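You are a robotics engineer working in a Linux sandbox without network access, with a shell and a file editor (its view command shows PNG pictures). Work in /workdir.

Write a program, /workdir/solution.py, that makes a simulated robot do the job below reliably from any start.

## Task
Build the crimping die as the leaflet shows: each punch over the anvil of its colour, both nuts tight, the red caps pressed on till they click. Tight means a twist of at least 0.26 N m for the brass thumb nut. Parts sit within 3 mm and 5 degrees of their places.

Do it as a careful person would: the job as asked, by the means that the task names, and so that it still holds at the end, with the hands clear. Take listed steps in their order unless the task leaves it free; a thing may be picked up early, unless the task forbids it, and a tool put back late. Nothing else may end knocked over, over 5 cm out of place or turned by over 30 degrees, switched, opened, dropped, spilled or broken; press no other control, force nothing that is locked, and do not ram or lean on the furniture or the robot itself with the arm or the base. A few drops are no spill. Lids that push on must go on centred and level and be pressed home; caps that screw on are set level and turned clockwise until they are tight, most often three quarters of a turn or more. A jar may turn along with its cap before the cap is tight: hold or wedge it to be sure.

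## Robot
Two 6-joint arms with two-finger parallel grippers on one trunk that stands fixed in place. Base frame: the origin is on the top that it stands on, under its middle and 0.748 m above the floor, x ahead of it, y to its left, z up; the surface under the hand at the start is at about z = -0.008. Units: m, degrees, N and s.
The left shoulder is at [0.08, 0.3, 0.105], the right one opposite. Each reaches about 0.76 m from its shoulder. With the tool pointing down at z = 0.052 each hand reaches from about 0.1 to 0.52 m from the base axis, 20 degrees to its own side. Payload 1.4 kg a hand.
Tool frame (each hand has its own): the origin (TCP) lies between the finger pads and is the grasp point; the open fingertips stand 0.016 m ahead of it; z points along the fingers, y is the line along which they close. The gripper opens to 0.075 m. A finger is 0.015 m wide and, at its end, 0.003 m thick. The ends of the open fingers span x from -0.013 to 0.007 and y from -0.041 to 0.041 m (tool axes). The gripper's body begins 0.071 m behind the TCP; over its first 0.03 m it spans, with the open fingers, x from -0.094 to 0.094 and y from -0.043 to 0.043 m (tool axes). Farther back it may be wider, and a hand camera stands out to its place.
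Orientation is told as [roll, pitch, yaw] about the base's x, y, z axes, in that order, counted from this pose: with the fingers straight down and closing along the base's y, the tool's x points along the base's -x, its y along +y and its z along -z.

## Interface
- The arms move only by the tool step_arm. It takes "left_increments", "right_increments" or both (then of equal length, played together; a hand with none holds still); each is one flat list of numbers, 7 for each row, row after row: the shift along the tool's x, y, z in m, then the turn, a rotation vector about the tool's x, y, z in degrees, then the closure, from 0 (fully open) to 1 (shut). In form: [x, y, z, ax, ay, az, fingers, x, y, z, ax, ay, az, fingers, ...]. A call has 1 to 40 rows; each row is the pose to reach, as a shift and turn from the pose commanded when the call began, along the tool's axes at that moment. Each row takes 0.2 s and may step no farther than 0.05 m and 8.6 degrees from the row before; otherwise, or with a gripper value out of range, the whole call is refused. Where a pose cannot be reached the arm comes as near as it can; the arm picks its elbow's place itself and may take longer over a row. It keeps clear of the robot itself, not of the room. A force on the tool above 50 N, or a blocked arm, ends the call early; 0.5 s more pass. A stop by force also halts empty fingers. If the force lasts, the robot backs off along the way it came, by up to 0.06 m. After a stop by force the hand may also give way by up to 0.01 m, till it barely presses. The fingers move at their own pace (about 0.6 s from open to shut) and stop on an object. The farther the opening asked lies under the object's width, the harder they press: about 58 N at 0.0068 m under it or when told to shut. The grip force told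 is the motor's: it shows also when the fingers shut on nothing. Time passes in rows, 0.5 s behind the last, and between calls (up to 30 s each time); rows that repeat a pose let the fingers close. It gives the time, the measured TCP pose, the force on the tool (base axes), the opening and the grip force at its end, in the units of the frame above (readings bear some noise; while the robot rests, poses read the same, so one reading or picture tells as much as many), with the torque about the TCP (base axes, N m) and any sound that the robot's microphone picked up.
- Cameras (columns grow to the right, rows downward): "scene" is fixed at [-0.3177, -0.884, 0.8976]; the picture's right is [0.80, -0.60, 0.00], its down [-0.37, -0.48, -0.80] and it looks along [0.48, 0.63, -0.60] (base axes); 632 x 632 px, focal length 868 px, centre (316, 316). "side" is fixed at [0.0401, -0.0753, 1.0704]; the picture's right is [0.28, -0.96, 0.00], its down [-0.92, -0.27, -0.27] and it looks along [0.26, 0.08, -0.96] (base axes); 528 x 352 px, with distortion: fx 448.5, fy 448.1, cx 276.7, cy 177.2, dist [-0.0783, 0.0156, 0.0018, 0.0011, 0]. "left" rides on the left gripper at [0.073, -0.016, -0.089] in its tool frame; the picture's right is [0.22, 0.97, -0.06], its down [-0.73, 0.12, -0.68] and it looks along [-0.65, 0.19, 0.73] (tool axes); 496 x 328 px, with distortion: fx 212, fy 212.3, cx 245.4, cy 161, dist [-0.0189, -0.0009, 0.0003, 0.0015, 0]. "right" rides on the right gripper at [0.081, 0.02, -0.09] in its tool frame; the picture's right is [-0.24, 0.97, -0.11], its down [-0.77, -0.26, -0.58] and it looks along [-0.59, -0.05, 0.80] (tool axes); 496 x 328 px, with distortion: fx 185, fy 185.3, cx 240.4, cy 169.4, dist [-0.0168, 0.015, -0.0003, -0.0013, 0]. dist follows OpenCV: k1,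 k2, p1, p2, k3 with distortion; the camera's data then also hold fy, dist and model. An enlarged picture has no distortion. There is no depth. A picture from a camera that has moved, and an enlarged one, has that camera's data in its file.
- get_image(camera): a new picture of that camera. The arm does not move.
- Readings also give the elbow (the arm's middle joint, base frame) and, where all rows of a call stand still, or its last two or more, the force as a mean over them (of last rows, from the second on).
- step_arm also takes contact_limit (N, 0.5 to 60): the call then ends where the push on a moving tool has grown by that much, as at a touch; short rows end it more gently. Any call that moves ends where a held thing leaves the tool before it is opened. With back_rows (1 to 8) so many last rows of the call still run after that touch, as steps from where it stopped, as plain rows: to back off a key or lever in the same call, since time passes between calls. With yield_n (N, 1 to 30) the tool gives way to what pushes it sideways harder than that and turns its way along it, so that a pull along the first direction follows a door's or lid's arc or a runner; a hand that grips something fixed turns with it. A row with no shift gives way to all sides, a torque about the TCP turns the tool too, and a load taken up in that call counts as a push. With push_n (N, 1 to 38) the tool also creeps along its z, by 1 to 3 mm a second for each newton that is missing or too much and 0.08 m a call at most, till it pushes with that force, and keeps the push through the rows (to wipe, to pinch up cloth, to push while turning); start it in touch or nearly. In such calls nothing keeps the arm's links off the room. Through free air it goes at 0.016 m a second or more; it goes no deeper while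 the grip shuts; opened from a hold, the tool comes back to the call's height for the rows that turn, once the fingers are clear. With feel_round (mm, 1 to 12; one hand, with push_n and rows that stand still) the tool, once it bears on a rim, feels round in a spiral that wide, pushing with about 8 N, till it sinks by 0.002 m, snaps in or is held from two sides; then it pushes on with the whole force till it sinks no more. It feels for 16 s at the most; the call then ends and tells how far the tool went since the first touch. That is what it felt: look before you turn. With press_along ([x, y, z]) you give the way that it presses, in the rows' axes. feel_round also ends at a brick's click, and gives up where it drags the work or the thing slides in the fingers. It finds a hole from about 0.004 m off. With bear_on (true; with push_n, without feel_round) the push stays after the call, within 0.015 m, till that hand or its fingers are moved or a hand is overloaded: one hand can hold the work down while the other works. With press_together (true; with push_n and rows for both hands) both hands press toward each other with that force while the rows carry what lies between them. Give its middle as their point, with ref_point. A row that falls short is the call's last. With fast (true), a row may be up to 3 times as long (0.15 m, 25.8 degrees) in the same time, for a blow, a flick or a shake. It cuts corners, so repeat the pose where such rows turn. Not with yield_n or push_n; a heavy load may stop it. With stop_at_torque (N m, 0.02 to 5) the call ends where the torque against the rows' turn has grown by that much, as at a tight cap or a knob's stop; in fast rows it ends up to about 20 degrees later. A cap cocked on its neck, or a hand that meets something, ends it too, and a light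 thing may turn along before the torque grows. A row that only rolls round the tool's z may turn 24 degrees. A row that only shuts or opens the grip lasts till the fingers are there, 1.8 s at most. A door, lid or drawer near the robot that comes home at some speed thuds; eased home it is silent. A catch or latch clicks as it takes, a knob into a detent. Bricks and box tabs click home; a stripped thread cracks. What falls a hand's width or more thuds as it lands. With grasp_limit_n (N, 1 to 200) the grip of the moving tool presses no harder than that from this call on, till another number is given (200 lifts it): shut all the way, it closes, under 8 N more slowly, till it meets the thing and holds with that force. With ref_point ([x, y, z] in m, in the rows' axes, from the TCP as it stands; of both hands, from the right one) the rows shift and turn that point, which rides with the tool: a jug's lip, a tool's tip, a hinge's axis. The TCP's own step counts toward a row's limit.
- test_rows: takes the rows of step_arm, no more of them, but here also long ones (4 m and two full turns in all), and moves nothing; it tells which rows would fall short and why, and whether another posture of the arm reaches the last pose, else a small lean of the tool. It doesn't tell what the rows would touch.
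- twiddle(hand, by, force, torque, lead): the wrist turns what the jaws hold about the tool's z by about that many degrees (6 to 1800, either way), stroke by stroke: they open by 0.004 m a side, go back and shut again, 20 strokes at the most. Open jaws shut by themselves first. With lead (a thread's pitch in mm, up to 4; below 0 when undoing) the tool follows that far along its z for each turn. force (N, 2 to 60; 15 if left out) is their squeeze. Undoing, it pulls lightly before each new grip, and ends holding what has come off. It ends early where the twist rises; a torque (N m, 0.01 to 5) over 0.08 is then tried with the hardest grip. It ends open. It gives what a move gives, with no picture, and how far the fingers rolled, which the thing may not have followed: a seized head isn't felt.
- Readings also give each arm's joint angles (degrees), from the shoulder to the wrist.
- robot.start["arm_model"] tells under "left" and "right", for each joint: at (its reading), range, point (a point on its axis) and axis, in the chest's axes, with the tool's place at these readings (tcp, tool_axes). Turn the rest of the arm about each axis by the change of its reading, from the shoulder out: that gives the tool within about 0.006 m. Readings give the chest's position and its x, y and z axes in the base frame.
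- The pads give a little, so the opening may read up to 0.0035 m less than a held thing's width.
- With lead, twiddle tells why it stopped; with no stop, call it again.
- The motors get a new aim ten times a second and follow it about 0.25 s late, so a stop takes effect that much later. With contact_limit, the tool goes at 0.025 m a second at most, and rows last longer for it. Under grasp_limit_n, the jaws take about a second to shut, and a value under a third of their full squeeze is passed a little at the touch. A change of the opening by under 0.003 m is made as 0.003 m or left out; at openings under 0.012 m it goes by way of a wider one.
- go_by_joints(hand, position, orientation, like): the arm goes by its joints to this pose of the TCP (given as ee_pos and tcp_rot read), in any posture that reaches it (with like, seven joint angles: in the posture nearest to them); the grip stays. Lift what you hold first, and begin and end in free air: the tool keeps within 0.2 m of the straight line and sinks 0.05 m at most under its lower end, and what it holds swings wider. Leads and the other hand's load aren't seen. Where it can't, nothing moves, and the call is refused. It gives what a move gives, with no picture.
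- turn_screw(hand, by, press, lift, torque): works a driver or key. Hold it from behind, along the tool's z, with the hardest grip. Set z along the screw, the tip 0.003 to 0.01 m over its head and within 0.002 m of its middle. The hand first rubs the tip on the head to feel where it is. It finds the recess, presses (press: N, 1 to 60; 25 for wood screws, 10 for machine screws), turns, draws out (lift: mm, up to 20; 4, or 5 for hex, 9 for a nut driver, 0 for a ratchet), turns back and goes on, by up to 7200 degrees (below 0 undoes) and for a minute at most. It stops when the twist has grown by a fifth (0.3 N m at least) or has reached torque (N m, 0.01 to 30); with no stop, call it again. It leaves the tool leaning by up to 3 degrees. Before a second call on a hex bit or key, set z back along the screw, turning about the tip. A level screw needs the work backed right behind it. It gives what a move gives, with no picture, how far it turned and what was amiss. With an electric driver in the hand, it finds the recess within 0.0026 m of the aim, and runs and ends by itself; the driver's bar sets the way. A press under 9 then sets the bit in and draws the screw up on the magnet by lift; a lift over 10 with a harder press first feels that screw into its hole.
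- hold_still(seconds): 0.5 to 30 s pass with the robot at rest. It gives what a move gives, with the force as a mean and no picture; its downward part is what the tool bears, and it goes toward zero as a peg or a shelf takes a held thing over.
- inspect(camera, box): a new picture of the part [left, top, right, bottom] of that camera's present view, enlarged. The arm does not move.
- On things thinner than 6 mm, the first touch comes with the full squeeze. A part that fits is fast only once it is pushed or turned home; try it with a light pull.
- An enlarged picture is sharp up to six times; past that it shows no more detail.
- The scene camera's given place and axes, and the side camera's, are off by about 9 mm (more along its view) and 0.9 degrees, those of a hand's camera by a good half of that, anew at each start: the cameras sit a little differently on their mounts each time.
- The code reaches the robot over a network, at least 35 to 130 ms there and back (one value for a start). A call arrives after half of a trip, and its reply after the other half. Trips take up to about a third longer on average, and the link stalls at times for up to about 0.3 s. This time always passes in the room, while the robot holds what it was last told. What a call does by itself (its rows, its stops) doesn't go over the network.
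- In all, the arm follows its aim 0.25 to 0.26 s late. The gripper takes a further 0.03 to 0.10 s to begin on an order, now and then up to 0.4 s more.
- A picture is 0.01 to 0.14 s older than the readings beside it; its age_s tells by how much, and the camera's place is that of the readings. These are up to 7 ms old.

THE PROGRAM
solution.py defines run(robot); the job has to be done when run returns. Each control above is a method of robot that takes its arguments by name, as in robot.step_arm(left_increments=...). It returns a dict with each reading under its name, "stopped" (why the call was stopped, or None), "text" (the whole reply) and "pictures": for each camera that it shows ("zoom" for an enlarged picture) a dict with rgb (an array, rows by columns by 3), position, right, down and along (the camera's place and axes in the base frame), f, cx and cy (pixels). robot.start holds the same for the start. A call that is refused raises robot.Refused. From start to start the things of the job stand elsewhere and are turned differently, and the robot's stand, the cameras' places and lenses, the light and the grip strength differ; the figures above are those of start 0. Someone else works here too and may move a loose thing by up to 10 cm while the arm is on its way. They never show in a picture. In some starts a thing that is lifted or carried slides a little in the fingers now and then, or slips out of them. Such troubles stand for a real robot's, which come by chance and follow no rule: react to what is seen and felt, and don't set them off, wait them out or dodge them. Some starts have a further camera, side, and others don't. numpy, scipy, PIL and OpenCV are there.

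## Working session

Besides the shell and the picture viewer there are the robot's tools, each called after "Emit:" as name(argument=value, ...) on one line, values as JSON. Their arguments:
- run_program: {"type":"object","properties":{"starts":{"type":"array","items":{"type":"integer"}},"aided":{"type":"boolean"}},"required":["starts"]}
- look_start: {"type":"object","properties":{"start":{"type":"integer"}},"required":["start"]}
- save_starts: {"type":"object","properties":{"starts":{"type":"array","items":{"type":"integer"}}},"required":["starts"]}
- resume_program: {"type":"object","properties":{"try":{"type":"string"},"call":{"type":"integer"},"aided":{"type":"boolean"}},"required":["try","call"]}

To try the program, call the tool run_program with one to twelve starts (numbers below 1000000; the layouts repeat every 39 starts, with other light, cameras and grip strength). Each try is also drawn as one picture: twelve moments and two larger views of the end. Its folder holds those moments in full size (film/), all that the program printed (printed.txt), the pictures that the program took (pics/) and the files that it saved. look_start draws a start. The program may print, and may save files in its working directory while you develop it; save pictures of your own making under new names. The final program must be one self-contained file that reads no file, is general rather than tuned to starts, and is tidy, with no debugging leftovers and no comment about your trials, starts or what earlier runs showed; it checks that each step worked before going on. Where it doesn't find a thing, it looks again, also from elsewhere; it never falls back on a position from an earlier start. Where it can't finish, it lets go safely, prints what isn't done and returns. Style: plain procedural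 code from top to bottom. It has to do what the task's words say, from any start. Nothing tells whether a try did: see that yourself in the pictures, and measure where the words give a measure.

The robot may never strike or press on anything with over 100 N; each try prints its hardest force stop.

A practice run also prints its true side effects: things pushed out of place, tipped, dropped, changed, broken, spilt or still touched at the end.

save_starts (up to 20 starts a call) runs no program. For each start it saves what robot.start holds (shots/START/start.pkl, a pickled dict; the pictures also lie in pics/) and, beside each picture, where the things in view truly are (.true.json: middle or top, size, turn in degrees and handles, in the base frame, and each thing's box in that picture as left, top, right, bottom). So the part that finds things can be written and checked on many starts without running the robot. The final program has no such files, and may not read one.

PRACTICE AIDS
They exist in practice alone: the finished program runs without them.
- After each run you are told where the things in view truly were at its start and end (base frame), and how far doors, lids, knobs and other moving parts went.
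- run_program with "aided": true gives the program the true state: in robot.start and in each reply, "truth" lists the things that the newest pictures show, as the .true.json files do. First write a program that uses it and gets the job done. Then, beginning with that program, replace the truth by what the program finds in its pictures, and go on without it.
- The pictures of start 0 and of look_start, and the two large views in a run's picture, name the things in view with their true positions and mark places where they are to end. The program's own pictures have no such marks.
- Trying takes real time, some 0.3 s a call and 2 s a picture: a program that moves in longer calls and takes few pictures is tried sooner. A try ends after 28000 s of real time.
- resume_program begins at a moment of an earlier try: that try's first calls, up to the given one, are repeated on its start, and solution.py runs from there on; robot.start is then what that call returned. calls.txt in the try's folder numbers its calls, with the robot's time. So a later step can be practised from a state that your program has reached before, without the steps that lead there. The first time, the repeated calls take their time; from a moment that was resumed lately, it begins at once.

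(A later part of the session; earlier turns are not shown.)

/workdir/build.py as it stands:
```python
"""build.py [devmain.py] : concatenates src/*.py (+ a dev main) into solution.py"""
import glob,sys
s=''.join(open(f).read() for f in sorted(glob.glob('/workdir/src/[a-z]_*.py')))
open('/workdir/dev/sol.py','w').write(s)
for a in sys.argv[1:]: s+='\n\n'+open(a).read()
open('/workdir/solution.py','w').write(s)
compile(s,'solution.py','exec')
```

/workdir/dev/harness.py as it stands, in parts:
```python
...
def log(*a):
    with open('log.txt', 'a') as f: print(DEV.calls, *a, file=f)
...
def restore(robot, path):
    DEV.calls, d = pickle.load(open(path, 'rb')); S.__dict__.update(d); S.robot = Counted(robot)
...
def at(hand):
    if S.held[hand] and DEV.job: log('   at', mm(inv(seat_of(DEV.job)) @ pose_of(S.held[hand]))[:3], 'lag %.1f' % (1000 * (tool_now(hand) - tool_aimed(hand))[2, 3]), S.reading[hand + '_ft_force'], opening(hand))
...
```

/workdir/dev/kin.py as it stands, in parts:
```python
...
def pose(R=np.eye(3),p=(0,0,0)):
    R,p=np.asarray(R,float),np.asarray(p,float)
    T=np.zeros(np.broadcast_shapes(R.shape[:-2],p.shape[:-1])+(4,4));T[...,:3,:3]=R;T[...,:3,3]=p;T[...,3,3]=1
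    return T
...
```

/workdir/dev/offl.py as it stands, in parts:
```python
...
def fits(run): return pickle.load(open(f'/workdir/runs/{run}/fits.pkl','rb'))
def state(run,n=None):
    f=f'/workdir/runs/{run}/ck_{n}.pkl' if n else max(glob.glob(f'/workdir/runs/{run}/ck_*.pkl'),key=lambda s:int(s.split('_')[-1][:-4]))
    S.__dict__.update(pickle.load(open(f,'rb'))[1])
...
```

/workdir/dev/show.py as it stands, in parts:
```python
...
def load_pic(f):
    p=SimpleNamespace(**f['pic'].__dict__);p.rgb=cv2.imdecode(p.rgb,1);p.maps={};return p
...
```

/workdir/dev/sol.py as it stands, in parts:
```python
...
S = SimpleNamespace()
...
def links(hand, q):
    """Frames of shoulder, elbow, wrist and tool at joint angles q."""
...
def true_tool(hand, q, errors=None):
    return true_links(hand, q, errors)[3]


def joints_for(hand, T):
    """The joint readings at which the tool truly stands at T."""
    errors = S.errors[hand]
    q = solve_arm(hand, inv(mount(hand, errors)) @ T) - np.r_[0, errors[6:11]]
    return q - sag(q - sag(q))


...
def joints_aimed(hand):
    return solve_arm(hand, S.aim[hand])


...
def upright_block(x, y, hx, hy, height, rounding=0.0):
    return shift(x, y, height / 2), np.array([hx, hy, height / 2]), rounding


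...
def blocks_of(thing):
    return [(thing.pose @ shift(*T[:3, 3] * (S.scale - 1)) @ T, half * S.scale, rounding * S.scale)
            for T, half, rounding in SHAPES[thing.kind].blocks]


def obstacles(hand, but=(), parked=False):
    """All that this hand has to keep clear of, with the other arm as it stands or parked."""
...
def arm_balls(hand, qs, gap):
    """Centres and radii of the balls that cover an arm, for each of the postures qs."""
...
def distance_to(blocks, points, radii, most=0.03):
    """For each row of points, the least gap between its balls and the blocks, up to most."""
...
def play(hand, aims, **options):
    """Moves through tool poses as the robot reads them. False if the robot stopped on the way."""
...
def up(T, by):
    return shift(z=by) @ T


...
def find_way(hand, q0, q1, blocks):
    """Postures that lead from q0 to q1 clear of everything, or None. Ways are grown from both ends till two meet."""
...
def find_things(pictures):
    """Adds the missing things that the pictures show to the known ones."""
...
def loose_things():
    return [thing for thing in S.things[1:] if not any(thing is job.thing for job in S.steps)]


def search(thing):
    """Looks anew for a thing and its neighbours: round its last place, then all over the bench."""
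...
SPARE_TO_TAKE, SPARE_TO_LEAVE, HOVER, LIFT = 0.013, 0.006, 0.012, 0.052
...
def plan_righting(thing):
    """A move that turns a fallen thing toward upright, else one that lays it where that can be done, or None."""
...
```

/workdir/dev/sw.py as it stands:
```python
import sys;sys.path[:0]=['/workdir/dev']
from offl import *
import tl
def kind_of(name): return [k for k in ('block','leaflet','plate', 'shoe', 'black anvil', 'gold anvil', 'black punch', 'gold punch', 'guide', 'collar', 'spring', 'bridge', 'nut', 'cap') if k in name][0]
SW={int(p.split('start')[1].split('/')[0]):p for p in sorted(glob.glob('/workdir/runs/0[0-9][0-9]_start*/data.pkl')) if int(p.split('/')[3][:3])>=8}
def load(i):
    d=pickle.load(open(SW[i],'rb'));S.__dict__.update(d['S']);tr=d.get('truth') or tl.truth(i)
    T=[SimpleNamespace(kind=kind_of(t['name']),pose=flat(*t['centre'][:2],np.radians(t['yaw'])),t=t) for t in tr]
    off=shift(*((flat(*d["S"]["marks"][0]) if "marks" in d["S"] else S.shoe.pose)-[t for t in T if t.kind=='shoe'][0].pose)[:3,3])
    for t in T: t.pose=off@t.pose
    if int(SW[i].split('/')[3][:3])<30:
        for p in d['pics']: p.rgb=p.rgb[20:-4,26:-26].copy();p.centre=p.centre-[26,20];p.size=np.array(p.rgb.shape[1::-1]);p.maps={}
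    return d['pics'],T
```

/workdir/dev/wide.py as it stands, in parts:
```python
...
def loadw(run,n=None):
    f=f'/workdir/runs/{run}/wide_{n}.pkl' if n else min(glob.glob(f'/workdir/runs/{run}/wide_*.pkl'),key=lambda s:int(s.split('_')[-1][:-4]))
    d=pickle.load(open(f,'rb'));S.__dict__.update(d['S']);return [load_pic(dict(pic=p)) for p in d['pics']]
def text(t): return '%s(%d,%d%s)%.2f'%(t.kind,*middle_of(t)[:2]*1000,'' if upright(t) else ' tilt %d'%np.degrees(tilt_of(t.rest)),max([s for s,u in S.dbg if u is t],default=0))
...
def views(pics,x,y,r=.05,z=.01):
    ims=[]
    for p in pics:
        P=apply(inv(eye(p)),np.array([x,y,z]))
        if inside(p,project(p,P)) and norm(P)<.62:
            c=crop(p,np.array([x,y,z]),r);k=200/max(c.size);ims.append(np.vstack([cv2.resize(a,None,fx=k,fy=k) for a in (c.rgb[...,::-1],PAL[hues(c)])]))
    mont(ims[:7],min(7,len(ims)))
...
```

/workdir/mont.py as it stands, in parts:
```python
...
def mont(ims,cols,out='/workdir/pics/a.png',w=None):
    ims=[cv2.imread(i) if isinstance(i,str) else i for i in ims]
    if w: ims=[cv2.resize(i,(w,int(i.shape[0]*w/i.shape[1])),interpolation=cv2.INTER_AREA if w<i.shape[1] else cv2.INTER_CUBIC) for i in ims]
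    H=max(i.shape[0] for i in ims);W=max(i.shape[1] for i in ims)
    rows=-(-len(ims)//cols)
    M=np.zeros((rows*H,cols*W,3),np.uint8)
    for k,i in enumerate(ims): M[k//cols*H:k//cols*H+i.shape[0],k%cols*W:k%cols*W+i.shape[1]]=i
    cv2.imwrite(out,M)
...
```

View /workdir/pics/a.png

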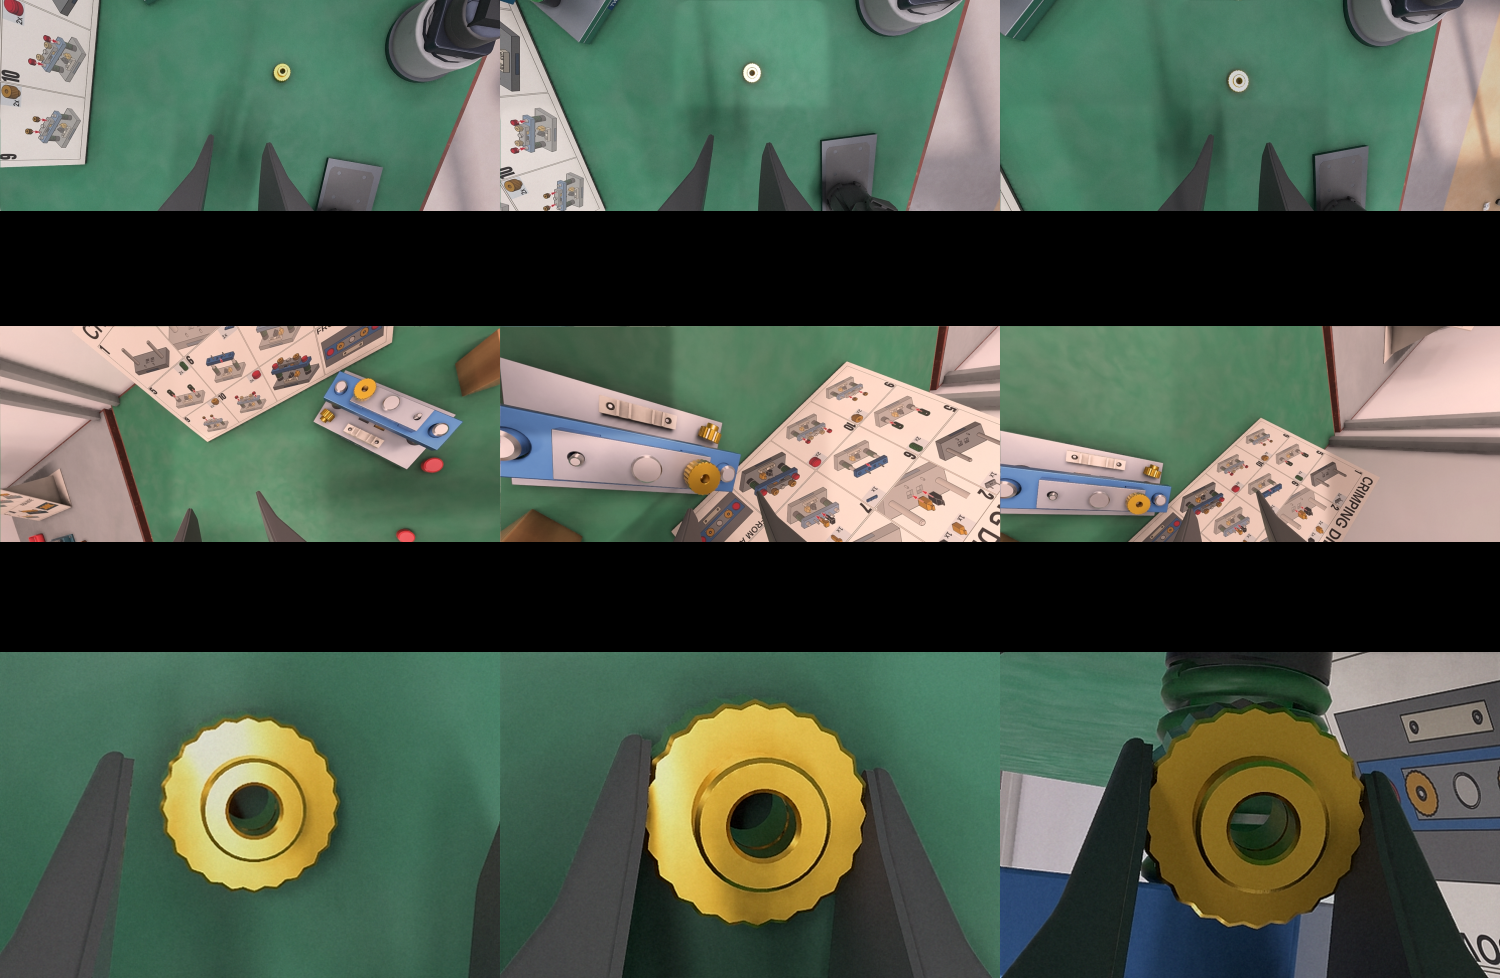

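```bash
cd /workdir; cat > /tmp/v.py <<'E'
import sys;sys.path[:0]=['/workdir/dev']
from wide import *
import sol
sol.admitted=lambda *a:True
state('033_start0',726)
t=[t for t in loose_things() if t.kind=='nut'][0]
p=plan_righting(t);hand=p.hand;print(hand,p.cost)
t.pose=p.start;S.closure[hand] = max(0.0, 1 - (p.grip.width + SPARE_TO_TAKE) / 0.075)
q=joints_for(hand,up(t.pose@p.grip.tool,LIFT))
way=find_way(hand,joints_aimed(hand),q,obstacles(hand)+[upright_block(0,0,2,2,S.litter_height)])
way=np.vstack([joints_aimed(hand),way])
die=[b for th in [S.shoe]+[j.thing for j in S.steps if j.thing] for b in blocks_of(th)]
pts,r=arm_balls(hand,way,0.038)
print(np.c_[np.degrees(way),true_tool(hand,way)[:,:3,3]*1000,1000*distance_to(die,pts,r,0.2)].round())
E
python3 /tmp/v.py; ls runs/033_start0/film; cat > dev/m_t.py <<'E'
def run(robot):
    r=robot.get_image(camera='scene')
    print([(t.get('name'),t.get('middle'),t.get('turn')) for t in r['truth'] if 'shoe' in str(t.get('name'))], r['time_s'], r['right_joint angles'], r['right_ft_force'])
E
python3 build.py dev/harness.py dev/m_t.py
```

```text
right 4.1323231973774615
[[ 60.  28.  62.  85.   7.  78. 283.  18. 157.  14.]
 [ 60.  30.  55.  86.   7.  78. 294.  36. 175.  30.]
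 [ 60.  32.  48.  86.   7.  78. 304.  53. 194.  48.]
 [ 60.  34.  40.  87.   7.  78. 313.  68. 213.  71.]
 [ 64.  34.  46.  84.   2.  77. 299.  75. 192.  53.]
 [ 67.  34.  51.  82.  -2.  77. 285.  81. 171.  39.]
 [ 71.  34.  57.  79.  -7.  77. 269.  84. 151.  33.]
 [ 75.  34.  62.  76. -12.  77. 254.  85. 132.  29.]
 [ 79.  34.  68.  74. -17.  76. 238.  84. 115.  27.]
 [ 83.  34.  73.  71. -21.  76. 222.  82.  99.  38.]
 [ 86.  34.  79.  68. -26.  76. 206.  77.  85.  48.]
 [ 90.  34.  85.  66. -31.  75. 191.  71.  72.  52.]]
00_0s.png
01_36s.png
02_76s.png
03_125s.png
04_195s.png
05_276s.png
06_348s.png
07_477s.png
08_655s.png
09_811s.png
10_947s.png
11_1099s.png
```

```bash
cd /workdir; cat > dev/m_t.py <<'E'
def run(robot):
    restore(robot,'/workdir/runs/033_start0/ck_726.pkl')
    def tell():
        r=robot.get_image(camera='scene')
        print([(t.get('middle'),t.get('turn')) for t in r['truth'] if 'shoe' in str(t)], r['time_s'], r['right_joint angles'], r['right_ft_force'])
    tell()
    t=[t for t in loose_things() if t.kind=='nut'][0]
    p=plan_righting(t);hand=p.hand
    t.pose=p.start;S.closure[hand] = max(0.0, 1 - (p.grip.width + SPARE_TO_TAKE) / 0.075)
    q=joints_for(hand,up(t.pose@p.grip.tool,LIFT))
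    way=find_way(hand,joints_aimed(hand),q,obstacles(hand)+[upright_block(0,0,2,2,S.litter_height)])
    for w in way:
        play(hand,links(hand,w[None])[3]);tell()
E
python3 build.py dev/harness.py dev/m_t.py
```

```text
(no output)
```

Emit:
resume_program(try="033_start0", call=726, aided=true)

```text
start 0: the program crashed; ended at 806 s after 1 calls; force stops 0; side effects: the hand isn't clear of die nut0; picture: runs/034_start0/film.png
truly, at the start (base frame, m): die shoe middle [0.282, -0.013, 0.043], turned -95.0 degrees; black anvil middle [0.314, 0.403, 0.008], turned -134.0 degrees; black punch middle [0.437, -0.226, 0.013], turned 137.0 degrees; gold anvil middle [0.374, 0.22, 0.008], turned -53.0 degrees; gold punch middle [0.535, -0.215, 0.013], turned -7.0 degrees; white terminal guide middle [0.308, 0.192, 0.001], turned -68.0 degrees; stop collar middle [0.141, 0.14, 0.001], turned 162.0 degrees; green die spring middle [0.238, 0.181, 0.009], turned 164.0 degrees; stop collar middle [0.177, 0.069, 0.001], turned -36.0 degrees; green die spring middle [0.27, 0.114, 0.009], turned 8.0 degrees; blue punch plate middle [0.383, -0.074, 0.013], turned 84.0 degrees; clamp bridge middle [0.371, -0.415, 0.006], turned -62.0 degrees; brass thumb nut middle [0.321, 0.114, 0.001], turned -58.0 degrees; red pillar cap middle [0.144, -0.069, -0.001], turned 71.0 degrees; brass thumb nut middle [0.242, -0.207, 0.001], turned -78.0 degrees; red pillar cap middle [0.259, -0.137, -0.001], turned 137.0 degrees
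truly, at the end (base frame, m): die shoe middle [0.282, -0.013, 0.043], turned -95.0 degrees; black anvil middle [0.284, 0.002, 0.02], turned 85.0 degrees; black punch middle [0.284, 0.001, 0.072], turned -96.0 degrees; gold anvil middle [0.282, -0.027, 0.02], turned -96.0 degrees; gold punch middle [0.281, -0.028, 0.072], turned 84.0 degrees; white terminal guide middle [0.248, -0.01, 0.022], turned -95.0 degrees; stop collar middle [0.276, -0.082, 0.022], turned 9.0 degrees; green die spring middle [0.289, 0.057, 0.048], turned 140.0 degrees; stop collar middle [0.289, 0.057, 0.022], turned 69.0 degrees; green die spring middle [0.276, -0.083, 0.048], turned -9.0 degrees; blue punch plate middle [0.282, -0.013, 0.087], turned 84.0 degrees; clamp bridge middle [0.282, -0.014, 0.096], turned 84.0 degrees; brass thumb nut middle [0.286, 0.023, 0.11], turned -85.0 degrees; red pillar cap middle [0.144, -0.069, -0.001], turned 71.0 degrees; brass thumb nut middle [0.198, 0.075, 0.001], turned 118.0 degrees; red pillar cap middle [0.259, -0.137, -0.001], turned 137.0 degrees
Traceback (most recent call last):
  File "solution.py", line 1953, in run
    tell()
    ~~~~^^
  File "solution.py", line 1952, in tell
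    print([(t.get('middle'),t.get('turn')) for t in r['truth'] if 'shoe' in str(t)], r['time_s'], r['right_joint angles'], r['right_ft_force'])
                                                                                     ~^^^^^^^^^^
KeyError: 'time_s'
```

```bash
cd /workdir; sed -i "s/r\['time_s'\], r\['right_joint angles'\], r\['right_ft_force'\]/S.reading['time_s'], S.reading['right_joint angles'], S.reading['right_ft_force']/" dev/m_t.py; python3 build.py dev/harness.py dev/m_t.py
```

```text
(no output)
```

Emit:
resume_program(try="033_start0", call=726, aided=true)

```text
start 0: the program ran to its end; ended at 817 s after 24 calls; force stops 0; side effects: none; picture: runs/035_start0/film.png
truly, at the start (base frame, m): die shoe middle [0.282, -0.013, 0.043], turned -95.0 degrees; black anvil middle [0.314, 0.403, 0.008], turned -134.0 degrees; black punch middle [0.437, -0.226, 0.013], turned 137.0 degrees; gold anvil middle [0.374, 0.22, 0.008], turned -53.0 degrees; gold punch middle [0.535, -0.215, 0.013], turned -7.0 degrees; white terminal guide middle [0.308, 0.192, 0.001], turned -68.0 degrees; stop collar middle [0.141, 0.14, 0.001], turned 162.0 degrees; green die spring middle [0.238, 0.181, 0.009], turned 164.0 degrees; stop collar middle [0.177, 0.069, 0.001], turned -36.0 degrees; green die spring middle [0.27, 0.114, 0.009], turned 8.0 degrees; blue punch plate middle [0.383, -0.074, 0.013], turned 84.0 degrees; clamp bridge middle [0.371, -0.415, 0.006], turned -62.0 degrees; brass thumb nut middle [0.321, 0.114, 0.001], turned -58.0 degrees; red pillar cap middle [0.144, -0.069, -0.001], turned 71.0 degrees; brass thumb nut middle [0.242, -0.207, 0.001], turned -78.0 degrees; red pillar cap middle [0.259, -0.137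, -0.001], turned 137.0 degrees
truly, at the end (base frame, m): die shoe middle [0.282, -0.013, 0.043], turned -95.0 degrees; black anvil middle [0.284, 0.002, 0.02], turned 85.0 degrees; gold anvil middle [0.282, -0.027, 0.02], turned -96.0 degrees; white terminal guide middle [0.248, -0.01, 0.022], turned -95.0 degrees; stop collar middle [0.276, -0.082, 0.022], turned 9.0 degrees; green die spring middle [0.289, 0.057, 0.048], turned 140.0 degrees; stop collar middle [0.289, 0.057, 0.022], turned 69.0 degrees; green die spring middle [0.276, -0.083, 0.048], turned -9.0 degrees; blue punch plate middle [0.282, -0.013, 0.087], turned 84.0 degrees; clamp bridge middle [0.282, -0.014, 0.096], turned 84.0 degrees; brass thumb nut middle [0.286, 0.023, 0.11], turned -85.0 degrees; red pillar cap middle [0.144, -0.069, -0.001], turned 71.0 degrees; brass thumb nut middle [0.198, 0.075, 0.001], turned 118.0 degrees; red pillar cap middle [0.259, -0.137, -0.001], turned 137.0 degrees; wooden punch block middle [0.373, -0.223, 0.035], turned 85.0 degrees; leaflet middle [0.58, 0.059, 0.122], turned -92.0 degrees
[(None, None)] 805.8 [59.8, 27.7, 0.0, 62.2, 85.1, 83.1, -77.6] [0.9, 3.5, 2.8]
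[(None, None)] 808.2 [59.6, 29.7, 0.0, 55.0, 85.7, 83.1, -78.0] [-0.9, -2.5, -1.6]
[(None, None)] 809.1 [59.6, 32.2, 0.0, 47.3, 86.3, 83.0, -77.9] [-3.6, -5.8, -3.7]
[(None, None)] 810.0 [59.7, 34.6, 0.0, 39.4, 85.9, 83.2, -77.8] [2.8, 5.7, 4.8]
[(None, None)] 810.8 [63.2, 34.5, 0.0, 46.0, 84.0, 87.5, -77.9] [4.8, 7.1, 4.4]
[(None, None)] 811.9 [67.1, 34.3, 0.0, 51.1, 81.7, 92.0, -77.6] [4.1, 8.2, 3.8]
[(None, None)] 812.7 [71.1, 34.0, 0.0, 56.9, 79.1, 96.9, -77.1] [0.9, 5.5, 1.9]
[(None, None)] 813.5 [74.8, 34.2, 0.0, 61.3, 77.1, 101.5, -76.6] [0.5, 4.1, 1.2]
[(None, None)] 814.5 [78.7, 34.1, 0.0, 67.6, 74.1, 106.5, -76.3] [-0.3, -8.6, -3.2]
[(None, None)] 815.3 [82.5, 33.9, 0.0, 73.2, 71.1, 111.1, -76.1] [0.6, 6.8, 1.7]
[(None, None)] 816.1 [86.1, 33.7, 0.0, 79.2, 68.0, 115.7, -76.0] [0.4, 6.3, 1.3]
[(None, None)] 817.0 [89.9, 33.5, 0.0, 84.6, 65.4, 120.5, -75.7] [0.3, 7.0, 0.4]
```

```bash
cd /workdir; cat > dev/nuts.py <<'E'
import sys,glob,re
for d in sorted(sum([glob.glob(f'/workdir/runs/{a}*') for a in sys.argv[2:]],[])):
    L=open(d+'/log.txt').read().split('\n');on=False
    for l in L:
        if ' JOB ' in l: on=sys.argv[1] in l;at=[];lean=re.search(r'lean (\d+)',l)[1]
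        if on and '    at ' in l:
            v=[float(x) for x in re.findall(r'-?\d+\.?\d*(?:e-?\d+)?',l.split(' at ')[1])];at.append('(%.1f,%.1f) %.1f/%.1f'%tuple(v[:4]))
        if on and at and re.search(r'fit#\d+ (\w+ )?'+sys.argv[1]+' q',l):
            print(d[-11:].split('_')[-1][5:],'l'+lean,' '.join(at[3:]),'|',re.sub(r'\s+',' ',l.split(' q ')[1]));on=False
E
python3 dev/nuts.py nut 031 032 033; grep -B2 "FAILED take" runs/033_start{0,10}/log.txt | cut -c1-150;  grep -A4 "SEARCH" runs/033_start{0,10}/log.txt | grep -E "FOUND \['(col|nut)" | cut -c1-150
```

```text
6 l0 (0.7,0.6) 5.4/0.5 (0.0,0.8) 5.4/0.5 | 0.56 shown 1.00 [-0.26 0.9 0.71 0.43 0.08 0.51]
1 l0 (-0.8,0.5) 5.8/2.0 (-1.4,-0.1) 5.8/2.0 | 0.59 shown 0.96 [-0.71 0.12 0.23 0.75 0.27 -1.04]
1 l0 (0.5,0.9) 5.9/2.7 (-1.5,0.5) 5.7/2.5 | 0.55 shown 1.00 [-0.62 0.22 0.02 -0.03 0.06 1.01]
11 l0 (-0.1,0.0) 5.5/-1.2 (-0.1,0.0) 5.6/-1.1 | 0.68 shown 1.00 [-0.04 -0.88 0.28 0.09 0.55 0.56]
11 l14 (0.3,0.4) 6.4/-1.0 (-0.6,-1.0) 5.5/-1.8 | 0.73 shown 1.00 [-0.05 -0.94 1.18 0.57 -0.13 0.75]
2 l0 (-0.3,0.9) 6.2/2.0 (0.5,0.7) 5.6/1.3 | 0.61 shown 1.00 [-0.91 0.73 0.99 0.2 1.15 -0.15]
2 l14 (-0.1,1.2) 5.7/-0.0 (0.9,1.3) 5.3/-0.5 | 0.63 shown 1.00 [-0.27 -0.64 0.55 0.15 -0.24 -0.13]
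9 l0 (-1.2,-0.2) 5.4/-0.6 (-1.8,0.9) 5.1/-1.0 | 0.65 shown 1.00 [-2.24 -0.06 0.12 0.13 1.1 0.49]
9 l0 (0.5,0.7) 5.7/1.1 (-1.1,0.2) 5.3/0.7 | 0.62 shown 0.97 [-2.59 0.34 0.98 0.01 0.47 -1.69]
0 l0 (-1.1,-0.1) 7.1/1.6 (-1.3,-0.2) 7.5/2.0 | 0.11 shown 0.91 [-1.35 1.39 -1.82 0.3 -1.2 0.3 ]
0 l0 (-1.7,-0.1) 3.9/-1.6 (-1.4,-0.2) 3.8/-1.8 | 0.66 shown 1.00 [-1.03 -0.41 -1.62 -0.16 0.48 1.4 ]
10 l0 (0.2,-0.5) 6.1/-0.8 (-0.0,0.1) 6.0/-0.8 | 0.61 shown 1.00 [-0.15 -0.21 0.47 0.04 -0.35 0.39]
10 l0 (-0.3,-0.0) 7.5/-0.6 (0.4,-0.1) 7.3/-0.7 (-0.0,0.3) 7.2/-0.8 (0.9,0.3) 7.2/-0.9 (1.0,0.1) 7.4/-0.7 | 0.57 shown 1.00 [ 1.17 0.41 1.96 0.21 -0.52 0.7 ]
12 l0 (-0.8,-0.2) 5.5/1.2 (-0.8,-0.2) 5.5/1.2 | 0.64 shown 0.99 [-0.92 0.77 0.41 0.66 1.13 -0.68]
12 l0 (-0.2,-0.0) 5.5/2.9 (-1.2,-0.5) 5.4/2.7 | 0.58 shown 1.00 [-1.38 -0.24 0.67 -0.74 -0.67 -0.23]
13 l0 (-0.9,0.1) 4.0/1.3 (-1.1,0.8) 3.5/0.9 | 0.65 shown 1.00 [-1.81 0.36 -1.18 0.5 0.55 0.49]
13 l0 (0.5,0.2) 5.2/0.9 (-0.2,0.6) 4.7/0.4 | 0.67 shown 0.91 [-0.5 0.4 -0.21 0.62 -0.13 -0.02]
5 l0 (0.0,0.4) 5.3/1.4 (-0.1,-0.9) 5.3/1.4 | 0.57 shown 1.00 [-0.18 -1.05 0.63 -0.08 1.07 0.12]
5 l10 (-0.1,0.8) 6.1/1.8 (-0.1,0.3) 6.0/1.7 | 0.53 shown 1.00 [ 0.15 -0.6 -0.44 -1.84 -0.16 0.12]
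7 l0 (-0.7,0.0) 5.0/1.2 (-1.5,-0.5) 5.2/1.4 | 0.65 shown 1.00 [-0.66 -0.43 0.68 -0.08 0.43 0.57]
7 l28 (-0.5,-1.9) 8.2/3.8 (-0.1,1.1) 6.6/2.3 (-0.8,-0.6) 6.6/2.2 (-0.7,1.0) 6.0/1.6 | 0.61 shown 1.00 [ 1.32 0.51 2.03 -0.53 -1.3 -0.44]
runs/033_start0/log.txt-323   fit#27 collar q 0.89 shown 1.00 [-5.49 -8.44  0.74 -0.15  0.02 -1.46]
runs/033_start0/log.txt-325   fit#28 collar q 0.15 shown 1.00 [-1.14  2.91  0.88 -0.06  0.07  0.43]
runs/033_start0/log.txt:325   FAILED take
--
runs/033_start0/log.txt-727 JOB nut(195,70,167 tilt 179) right cost 4.1 width 24.6 lean 32 [ 90.  38.  90.  56. -31.  75.]
runs/033_start0/log.txt-729   fit#137 nut q 0.53 shown 1.00 [0.41 1.11 0.49 0.01 0.04 1.35]
runs/033_start0/log.txt:729   FAILED take
--
runs/033_start10/log.txt-582 JOB nut(265,-212,61) right cost 3.8 width 24.6 lean 0 [ 20.   6. 126.  48.   3.  -6.]
runs/033_start10/log.txt-585   fit#114 nut q 0.03 shown 1.00 [ 0.18  8.85  0.24 -0.01  0.   -0.04]
runs/033_start10/log.txt:585   FAILED take
runs/033_start0/log.txt-624 FOUND ['nut(195,70,167 tilt 179) 0.90'] missing []
runs/033_start0/log.txt-753 FOUND ['nut(194,69,129 tilt 179) 0.84'] missing []
runs/033_start10/log.txt-608 FOUND ['nut(236,-154,99) 0.78'] missing []
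```

```bash
cd /workdir; sed -n '/CHECKPOINT before guide/,/CHECKPOINT before collar/p' runs/033_start13/log.txt | cut -c1-150; python3 dev/nuts.py cap 032 033 | cut -c1-150;  cat > /tmp/v.py <<'E'
import sys;sys.path[:0]=['/workdir/dev']
from wide import *
F=fits('033_start13')
idx=[i for i,f in enumerate(F) if f['kind']=='guide'][:12]
print(idx)
mont([load_pic(F[i]).rgb[...,::-1] for i in idx],4,w=380)
E
python3 /tmp/v.py
```

```text
318 CHECKPOINT before guide
318 JOB guide(421,132,-57 tilt 179) left cost 4.9 width 13.5 lean 38 [-19.  16. 119.  18. -22. -37.]
321   fit#22 guide q 0.81 shown 1.00 [0.49 1.96 3.17 0.04 0.02 0.4 ]
323   fit#23 guide q 0.71 shown 1.00 [ 0.62 -0.9   3.43  0.14 -0.43 -0.16]
329   fit#24 guide held q 0.65 shown 0.60 [-0.8  -0.   -0.42  0.27 -0.43 -0.05]
330   width 0.0125 52.9
330 SETDOWN
333   fit#25 guide held q 0.59 shown 0.60 [ 0.33 -0.04  0.06 -0.04 -0.06  0.16]
338 SEARCH guide(381,49,89 tilt 102)
361   fit#26 plate q 0.62 shown 0.65 [ 0.23  1.19 -3.34  0.08  0.08 -0.09]
361   fit#27 plate q 0.81 shown 0.72 [ 0.37  2.1  -3.06 -0.02  0.37 -0.33]
361   fit#28 plate q 0.91 shown 1.00 [ 1.05  1.12 -1.88  0.    0.34 -0.3 ]
361 FOUND ['guide(381,99,-90 tilt 179) 0.96'] missing ['plate']
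369   fit#29 guide q 0.95 shown 0.99 [-1.6  -0.42 -0.63 -0.02 -0.06 -0.15]
369   fit#30 guide q 0.96 shown 1.00 [-0.31 -1.05 -0.89  0.19 -0.   -0.06]
369   fit#31 guide q 0.98 shown 0.99 [ 0.02  0.02 -0.44  0.05 -0.01  0.  ]
369   fit#32 guide q 0.97 shown 1.00 [-2.09 -0.11 -0.26  0.05 -0.06 -0.15]
369 FOUND [] missing ['plate']
378   fit#33 guide q 0.95 shown 0.99 [-1.62 -0.43 -0.63 -0.02 -0.06 -0.15]
378   fit#34 guide q 0.96 shown 1.00 [-0.33 -1.06 -0.89  0.18 -0.   -0.06]
378   fit#35 guide q 0.98 shown 1.00 [-0.65 -0.27 -0.65  0.23 -0.01 -0.08]
378   fit#36 guide q 0.98 shown 0.99 [ 0.    0.01 -0.44  0.05 -0.01  0.  ]
378 FOUND [] missing ['plate']
565 FOUND ['plate(294,116,99) 0.68'] missing []
565 JOB guide(381,99,-90 tilt 179) left cost 5.1 width 13.5 lean 38 [-22.  20. 111.  37. -34. -68.]
569   fit#37 guide q 0.90 shown 1.00 [-0.1   0.36 -0.9  -0.01  0.08 -0.01]
571   fit#38 guide q 0.83 shown 1.00 [ 0.18 -0.13 -0.54  0.17  0.11 -0.03]
577   fit#39 guide held q 0.73 shown 0.56 [ 0.47 -0.03  0.12  0.15  0.12  0.2 ]
578   width 0.0125 53.0
578 SETDOWN
581   fit#40 guide held q 0.63 shown 0.56 [-0.69 -0.02 -0.21  0.05 -0.14 -0.05]
586 SEARCH guide(221,88,89 tilt 102)
608   fit#41 collar q 0.86 shown 0.57 [-0.68  0.45  0.03 -0.06  0.03  0.31]
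608   fit#42 collar q 0.89 shown 1.00 [-0.46 -1.53  0.25 -0.13  0.02  0.19]
608   fit#43 collar q 0.85 shown 1.00 [-0.85 -0.91 -0.2  -0.   -0.04  0.15]
608   fit#44 plate q 0.95 shown 1.00 [-3.18 -1.4  -0.79  0.56  0.04 -0.44]
608   fit#45 plate q 0.79 shown 1.00 [-1.31 -2.78 -1.46  0.38  0.27  0.01]
608   fit#46 plate q 0.93 shown 1.00 [-1.74 -2.7   0.5   0.   -0.09 -0.04]
608 FOUND ['guide(222,94,90 tilt 89) 0.75'] missing []
608 JOB guide(222,94,90 tilt 89) right cost 5.4 width 13.5 lean 44 [ 63.  12. 122.   6.  18.  20.]
612   fit#47 guide q 0.88 shown 1.00 [ 1.33  3.24 -1.02  0.16 -0.16 -0.14]
614   fit#48 guide q 0.90 shown 1.00 [ 1.37 -0.47  0.06 -0.47 -0.22 -0.15]
620   fit#49 guide held q 0.86 shown 0.62 [ 0.39 -0.04  0.15  0.07 -0.45  0.1 ]
621   width 0.0127 53.3
621 SETDOWN
623   fit#50 guide held q 0.87 shown 0.62 [-0.02 -0.08  0.04  0.01  0.32 -0.  ]
628 SEARCH guide(420,-9,135 tilt 11)
651   fit#51 cap q 0.93 shown 1.00 [ 0.   -1.02  0.85 -0.11 -0.08 -1.4 ]
651   fit#52 cap q 0.91 shown 1.00 [-0.19 -1.33  0.43 -0.17 -0.07 -0.66]
651   fit#53 cap q 0.75 shown 1.00 [ 0.88  0.64 -0.09 -0.    0.   -0.01]
651 FOUND ['guide(419,-8,-44) 0.86'] missing []
651 JOB guide(419,-8,-44) left cost 2.4 width 13.5 lean 14 [-41.  47.  64.  59.  -0.  -9.]
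654   fit#54 guide q 0.85 shown 1.00 [-0.58 -0.7  -0.29  0.06  0.   -0.15]
656   fit#55 guide q 0.81 shown 1.00 [ 0.04 -0.15 -0.29  0.02 -0.22  0.04]
662   fit#56 guide held q 0.81 shown 0.62 [ 0.37 -0.05  0.15 -0.05 -0.22 -0.07]
663   width 0.0125 53.4
665   fit#57 shoe q 0.77 shown 0.61 [ 1.05  1.23 -1.09 -0.18 -0.3  -0.03]
666   fit#58 guide held q 0.70 shown 0.63 [-0.59 -0.09  0.42  0.2   0.68  0.03]
667    at [-0.48 -1.8  21.84] lag 1.1 [-2.8, 5.8, -0.9] 0.0125
668   fit#59 guide held q 0.72 shown 0.62 [ 0.35 -0.07 -0.2  -0.11 -0.53 -0.07]
669   fit#60 shoe q 0.87 shown 0.55 [ 0.67 -1.57  0.1  -0.13 -0.13 -0.1 ]
670   fit#61 shoe q 0.82 shown 0.24 [ 0.04 -0.05 -0.08 -0.02  0.02 -0.03]
671    at [ 0.3   2.27 11.61] lag 0.1 [-0.7, -0.1, 0.2] 0.0125
672    at [-1.36  1.    9.78] lag -2.6 [2.0, -3.4, -0.5] 0.0125
673    at [1.06 1.65 8.45] lag 3.1 [1.1, -1.5, 1.5] 0.0125
674    at [0.12 0.28 5.28] lag -0.0 [1.3, -2.0, 0.7] 0.0125
675    at [ 0.01  0.12 -0.12] lag 1.8 [1.0, -1.5, 0.9] 0.0125
678   fit#62 guide q 0.82 shown 0.86 [-0.87  1.72 -0.18  0.45  0.02  0.06]
678 CHECKPOINT before collar
1 l14 (-0.6,0.1) 6.7/0.1 (-0.4,0.1) 6.6/-0.0 (0.5,-0.5) 6.2/-0.5 (-0.5,0.1) -0.5/5.3 (-0.8,0.0) -0.0/0.5 | 0.91 shown 0.40 [ 0.12 -0.12 -0.41 0.17 -0.
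1 l14 (0.7,-0.4) 6.2/-0.3 (-1.7,0.3) 0.5/5.7 (-1.7,0.5) -1.3/20.4 (-1.8,-0.4) -0.5/0.8 | 0.91 shown 0.56 [-1.39 -0.13 -0.12 -0.02 -0.01 -1.34]
11 l14 (-0.9,1.1) 3.9/-1.2 (-0.2,0.1) 0.2/9.7 (0.3,0.4) -1.3/24.9 (-0.1,0.5) -3.3/37.0 (-0.5,0.6) -1.0/2.2 | 0.88 shown 0.52 [-0.39 0.44 -0.07 -0.05 -
11 l0 (0.4,-0.0) 1.4/-2.8 (1.2,0.2) -0.3/11.3 (2.1,0.1) -2.2/23.5 (0.9,0.5) -0.4/1.8 | 0.89 shown 0.83 [ 0.81 0.32 -0.24 -0.07 0. 1.15]
2 l0 (0.5,-0.9) 6.8/4.1 (-0.2,-0.1) 6.3/3.6 (-2.1,0.1) 1.8/3.0 (-2.5,0.7) 0.8/13.7 (-2.2,0.9) 0.5/21.6 (-1.2,-0.1) 0.2/28.5 (-1.3,-0.2) -0.0/35.3 (-3.
2 l7 (1.1,0.7) 6.8/3.3 (-0.2,0.4) 6.5/3.0 (0.1,0.2) 0.8/4.1 (0.4,-0.4) 0.4/19.0 (0.8,-1.1) 0.2/28.9 (1.3,-1.8) -0.1/38.3 (1.1,-2.0) -1.4/46.7 (0.9,-0.
9 l0 (-0.2,0.3) 4.8/1.6 (-0.1,0.2) 0.9/4.1 (-1.0,-0.1) 0.1/15.2 (-1.0,-0.1) -0.3/23.6 (-1.6,-0.1) -0.7/31.5 (-1.5,-0.0) -1.2/39.4 (-1.3,-0.3) -2.6/46.
9 l7 (-0.1,0.2) 5.8/3.4 (-0.1,-0.4) 1.1/2.9 (0.3,-0.4) 0.6/14.4 (1.0,-0.6) 0.0/21.5 (0.6,-0.4) -0.5/28.6 (1.1,-0.4) -1.9/34.8 (-0.0,-0.3) 0.1/2.1 | 0.
10 l14 (-0.2,2.1) 8.0/2.5 (0.7,-0.1) 6.5/1.0 (1.2,-0.3) 0.4/6.1 (0.7,-0.7) -0.6/22.8 (0.7,-0.9) -1.6/34.4 (1.6,-0.6) -2.1/46.0 (1.5,-0.4) -2.9/56.7 (0
10 l0 (-1.4,-0.3) 7.0/2.9 (0.9,-0.5) 5.5/9.5 (2.4,-0.7) -0.4/15.7 (2.5,-0.6) -1.0/31.2 (3.2,-0.7) -2.1/40.8 (3.8,-0.5) -2.9/50.7 (2.9,-2.1) -5.3/58.4 
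12 l7 (-0.1,0.5) 7.0/1.4 (0.5,1.0) 6.8/1.2 (-0.6,0.0) 7.8/2.2 (0.6,-0.1) 6.5/0.9 (0.4,-1.0) 1.5/5.6 (0.5,-0.5) 0.1/19.6 (0.6,-0.0) -0.3/30.9 (0.4,-0.3
12 l0 (-0.5,0.1) 2.9/-1.8 (0.9,-0.3) 0.9/7.5 (2.0,-0.9) 0.3/18.3 (1.5,-0.8) -0.2/27.9 (1.3,-0.6) -1.6/36.3 (0.2,-0.3) -0.1/1.5 | 0.83 shown 0.70 [-0.9
13 l0 (-0.6,-0.4) 3.0/-0.2 (-0.8,-0.7) 1.5/6.7 (-1.0,-0.5) 1.2/16.1 (-1.6,-0.5) 0.6/23.9 (-1.9,-1.3) -0.1/32.2 (-1.7,-1.0) -0.4/40.7 (-1.6,-1.3) -1.7/
13 l0 (-0.2,-0.5) 4.0/0.4 (1.1,0.4) 1.2/3.6 (1.6,0.6) 0.8/12.2 (2.4,0.6) 0.6/18.3 (2.7,0.4) 0.5/24.1 (2.0,0.3) -0.4/28.8 (2.0,-0.3) -2.5/33.0 (3.2,-1.
5 l0 (-0.3,0.1) 5.8/3.1 (-1.1,-0.2) 0.9/2.5 (-1.4,-0.7) 0.4/14.2 (-1.5,-0.6) 0.1/21.9 (-1.7,-0.4) -0.2/29.4 (-1.8,-0.4) -0.6/36.8 (-2.0,-1.0) -2.0/43.
5 l14 (-0.6,0.8) 4.2/1.2 (-0.0,0.2) 1.0/1.4 (-0.1,-0.4) 0.1/8.2 (-0.4,-1.0) -0.1/13.3 (-0.5,-0.9) -0.7/17.1 (-0.2,-0.5) -2.1/20.7 (-0.3,-0.7) -3.4/24.
7 l0 (-0.0,-0.5) 5.8/2.3 (-0.8,0.4) 0.3/1.6 (-0.6,0.0) -0.2/13.4 (-0.8,0.3) -1.0/20.1 (-1.3,0.5) -1.2/27.5 (-1.6,0.8) -1.7/34.0 (-1.9,0.7) -3.2/39.8 (
7 l28 (0.1,0.2) 4.0/1.2 (0.2,0.9) 0.7/3.1 (0.7,0.8) -0.1/11.8 (1.9,0.9) -0.7/18.0 (1.2,0.9) -1.1/23.9 (1.2,1.0) -1.8/29.3 (1.1,2.4) -4.0/33.2 (-0.3,0.
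[22, 23, 24, 25, 29, 30, 31, 32, 33, 34, 35, 36]
```

View /workdir/pics/a.png

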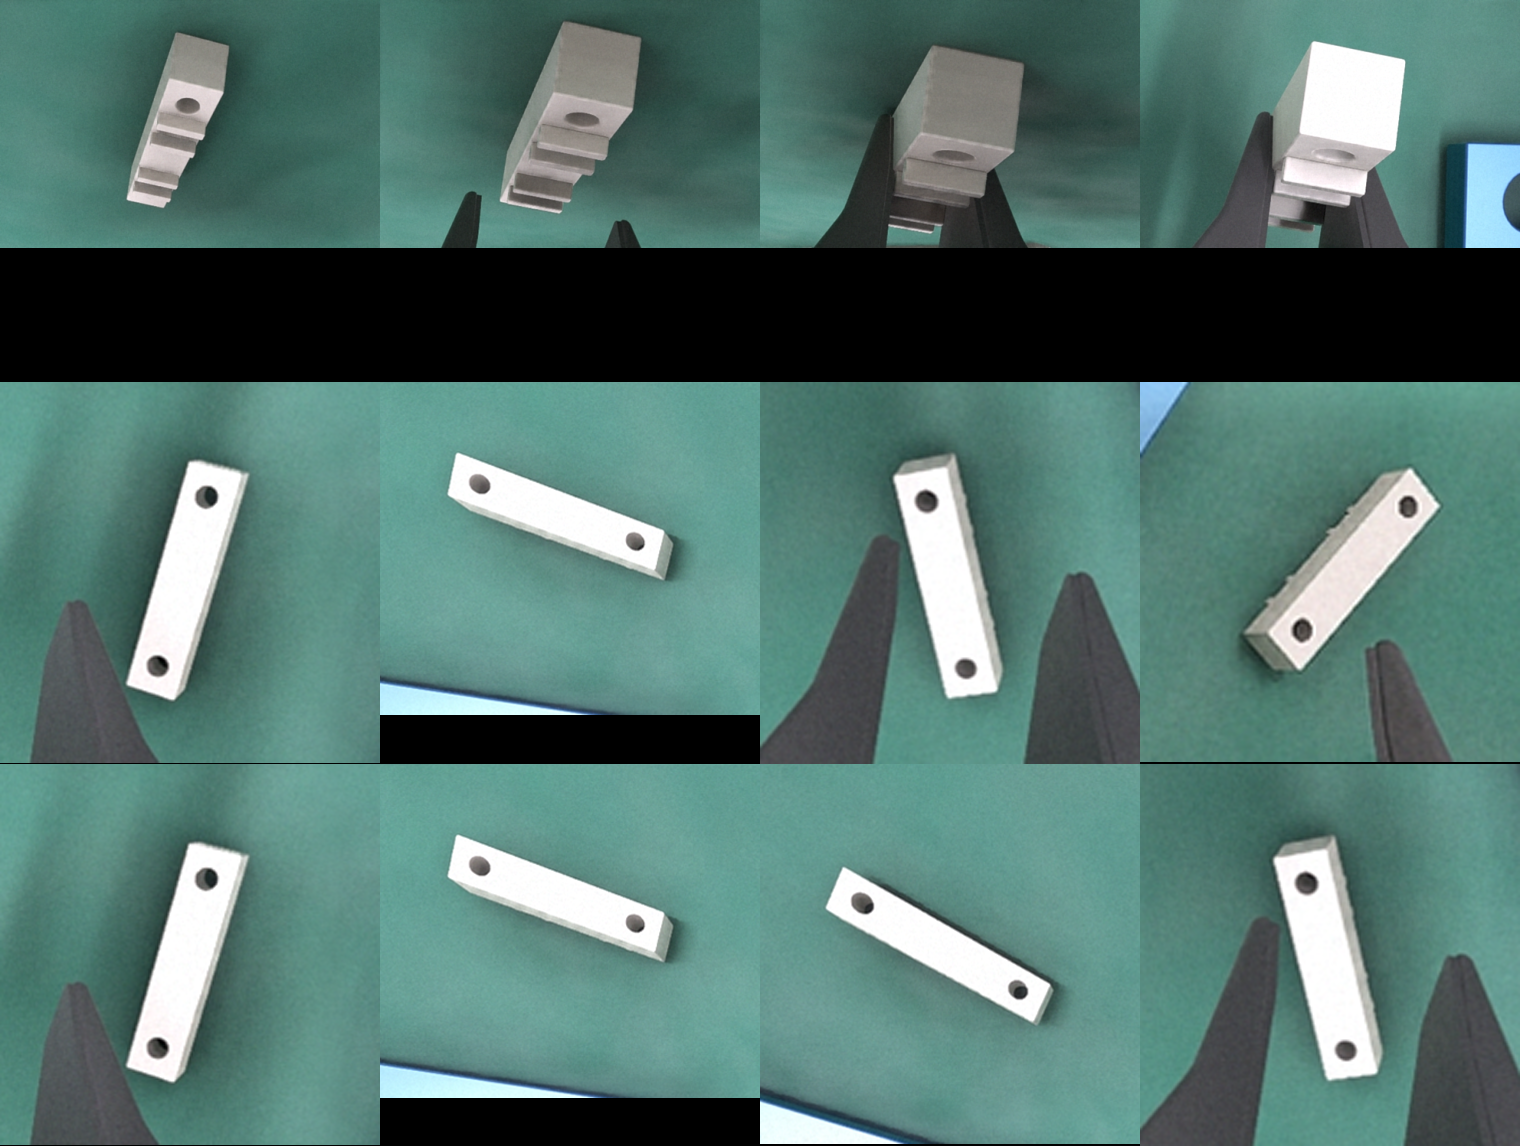

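```bash
cd /workdir; for d in runs/03[23]*; do awk -v d=$(basename $d) '/ JOB /{on=($3 ~ /^cap/)} on&&/heard: snap/{s=1;next} s&&/ at /{print d, $0; s=0}' $d/log.txt; done | cut -c1-130; cat > /tmp/v.py <<'E'
import sys;sys.path[:0]=['/workdir/dev']
from wide import *
pics=loadw('033_start13');S.dbg=[];find_things(pics)
print([(round(float(s),2),text(t)) for s,t in S.dbg if t.kind in('guide','plate')])
views(pics,.421,.132)
import shutil;shutil.copy('pics/a.png','pics/b.png')
pics=loadw('033_start13',378)
views(pics,.294,.116,.1)
a,b=cv2.imread('pics/a.png'),cv2.imread('pics/b.png');mont([b,a],1,w=1400)
E
python3 /tmp/v.py
```

```text
032_start1 1227    at [-0.52  0.09 -0.51] lag 5.3 [-1.2, -0.3, 3.0] 0.0218
032_start1 1254    at [-1.68  0.54 -1.27] lag 20.4 [-1.0, -5.2, 5.2] 0.0214
032_start11 875    at [-0.07  0.54 -3.28] lag 37.0 [-3.2, -2.3, 9.7] 0.0214
032_start11 903    at [ 2.09  0.07 -2.2 ] lag 23.5 [0.9, 0.5, 6.6] 0.0214
032_start2 903    at [-3.01 -0.2  -2.99] lag 39.2 [-1.4, -0.7, 21.6] 0.0213
032_start2 936    at [ 1.1  -2.03 -1.44] lag 46.7 [-0.5, 1.2, 17.7] 0.0219
032_start9 826    at [-1.31 -0.32 -2.64] lag 46.5 [-1.7, -0.8, 21.3] 0.0228
032_start9 856    at [ 1.15 -0.42 -1.92] lag 34.8 [-1.1, 0.5, 18.9] 0.0228
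033_start10 875    at [ 0.74 -2.15 -5.71] lag 65.5 [0.4, 0.1, 22.6] 0.0236
033_start10 906    at [ 2.91 -2.09 -5.32] lag 58.4 [-1.3, 0.2, 21.2] 0.0236
033_start12 815    at [ 0.42 -0.29 -1.86] lag 40.2 [0.8, 0.8, 15.1] 0.0218
033_start12 846    at [ 1.34 -0.6  -1.56] lag 36.3 [-1.2, 0.7, 13.7] 0.0218
033_start13 1120    at [-1.58 -1.29 -1.71] lag 47.9 [0.3, -0.1, 23.5] 0.0222
033_start13 1153    at [ 3.17 -1.13 -5.14] lag 37.5 [-0.8, 1.5, 26.2] 0.0222
033_start5 783    at [-2.04 -0.98 -1.98] lag 43.4 [-2.0, -0.2, 21.5] 0.0234
033_start5 815    at [-0.35 -0.68 -3.38] lag 24.5 [-0.3, 0.9, 20.9] 0.0234
033_start7 846    at [-1.91  0.65 -3.19] lag 39.8 [-0.1, 0.1, 21.7] 0.0218
033_start7 877    at [ 1.14  2.38 -3.99] lag 33.2 [0.2, 0.5, 21.7] 0.0218
[(0.51, 'guide(118,-83 tilt 89)0.51'), (0.55, 'guide(360,151 tilt 89)0.55'), (0.45, 'guide(147,74 tilt 89)0.45'), (0.98, 'guide(421,132 tilt 179)0.98'), (0.8, 'guide(420,130 tilt 89)0.80'), (0.83, 'guide(420,132)0.83'), (0.4, 'guide(510,-290 tilt 89)0.40'), (0.59, 'guide(220,-466 tilt 89)0.59'), (0.45, 'guide(234,-420 tilt 179)0.45'), (0.05, 'guide(319,81 tilt 89)0.05'), (0.43, 'guide(204,-476 tilt 89)0.43'), (0.9, 'plate(294,116)0.90'), (0.37, 'plate(284,107 tilt 179)0.37'), (0.48, 'plate(306,116 tilt 123)0.48'), (0.32, 'guide(165,-405 tilt 89)0.32'), (0.25, 'plate(301,127 tilt 179)0.25'), (0.9, 'plate(294,116)0.90'), (0.48, 'plate(284,125 tilt 123)0.48')]
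```

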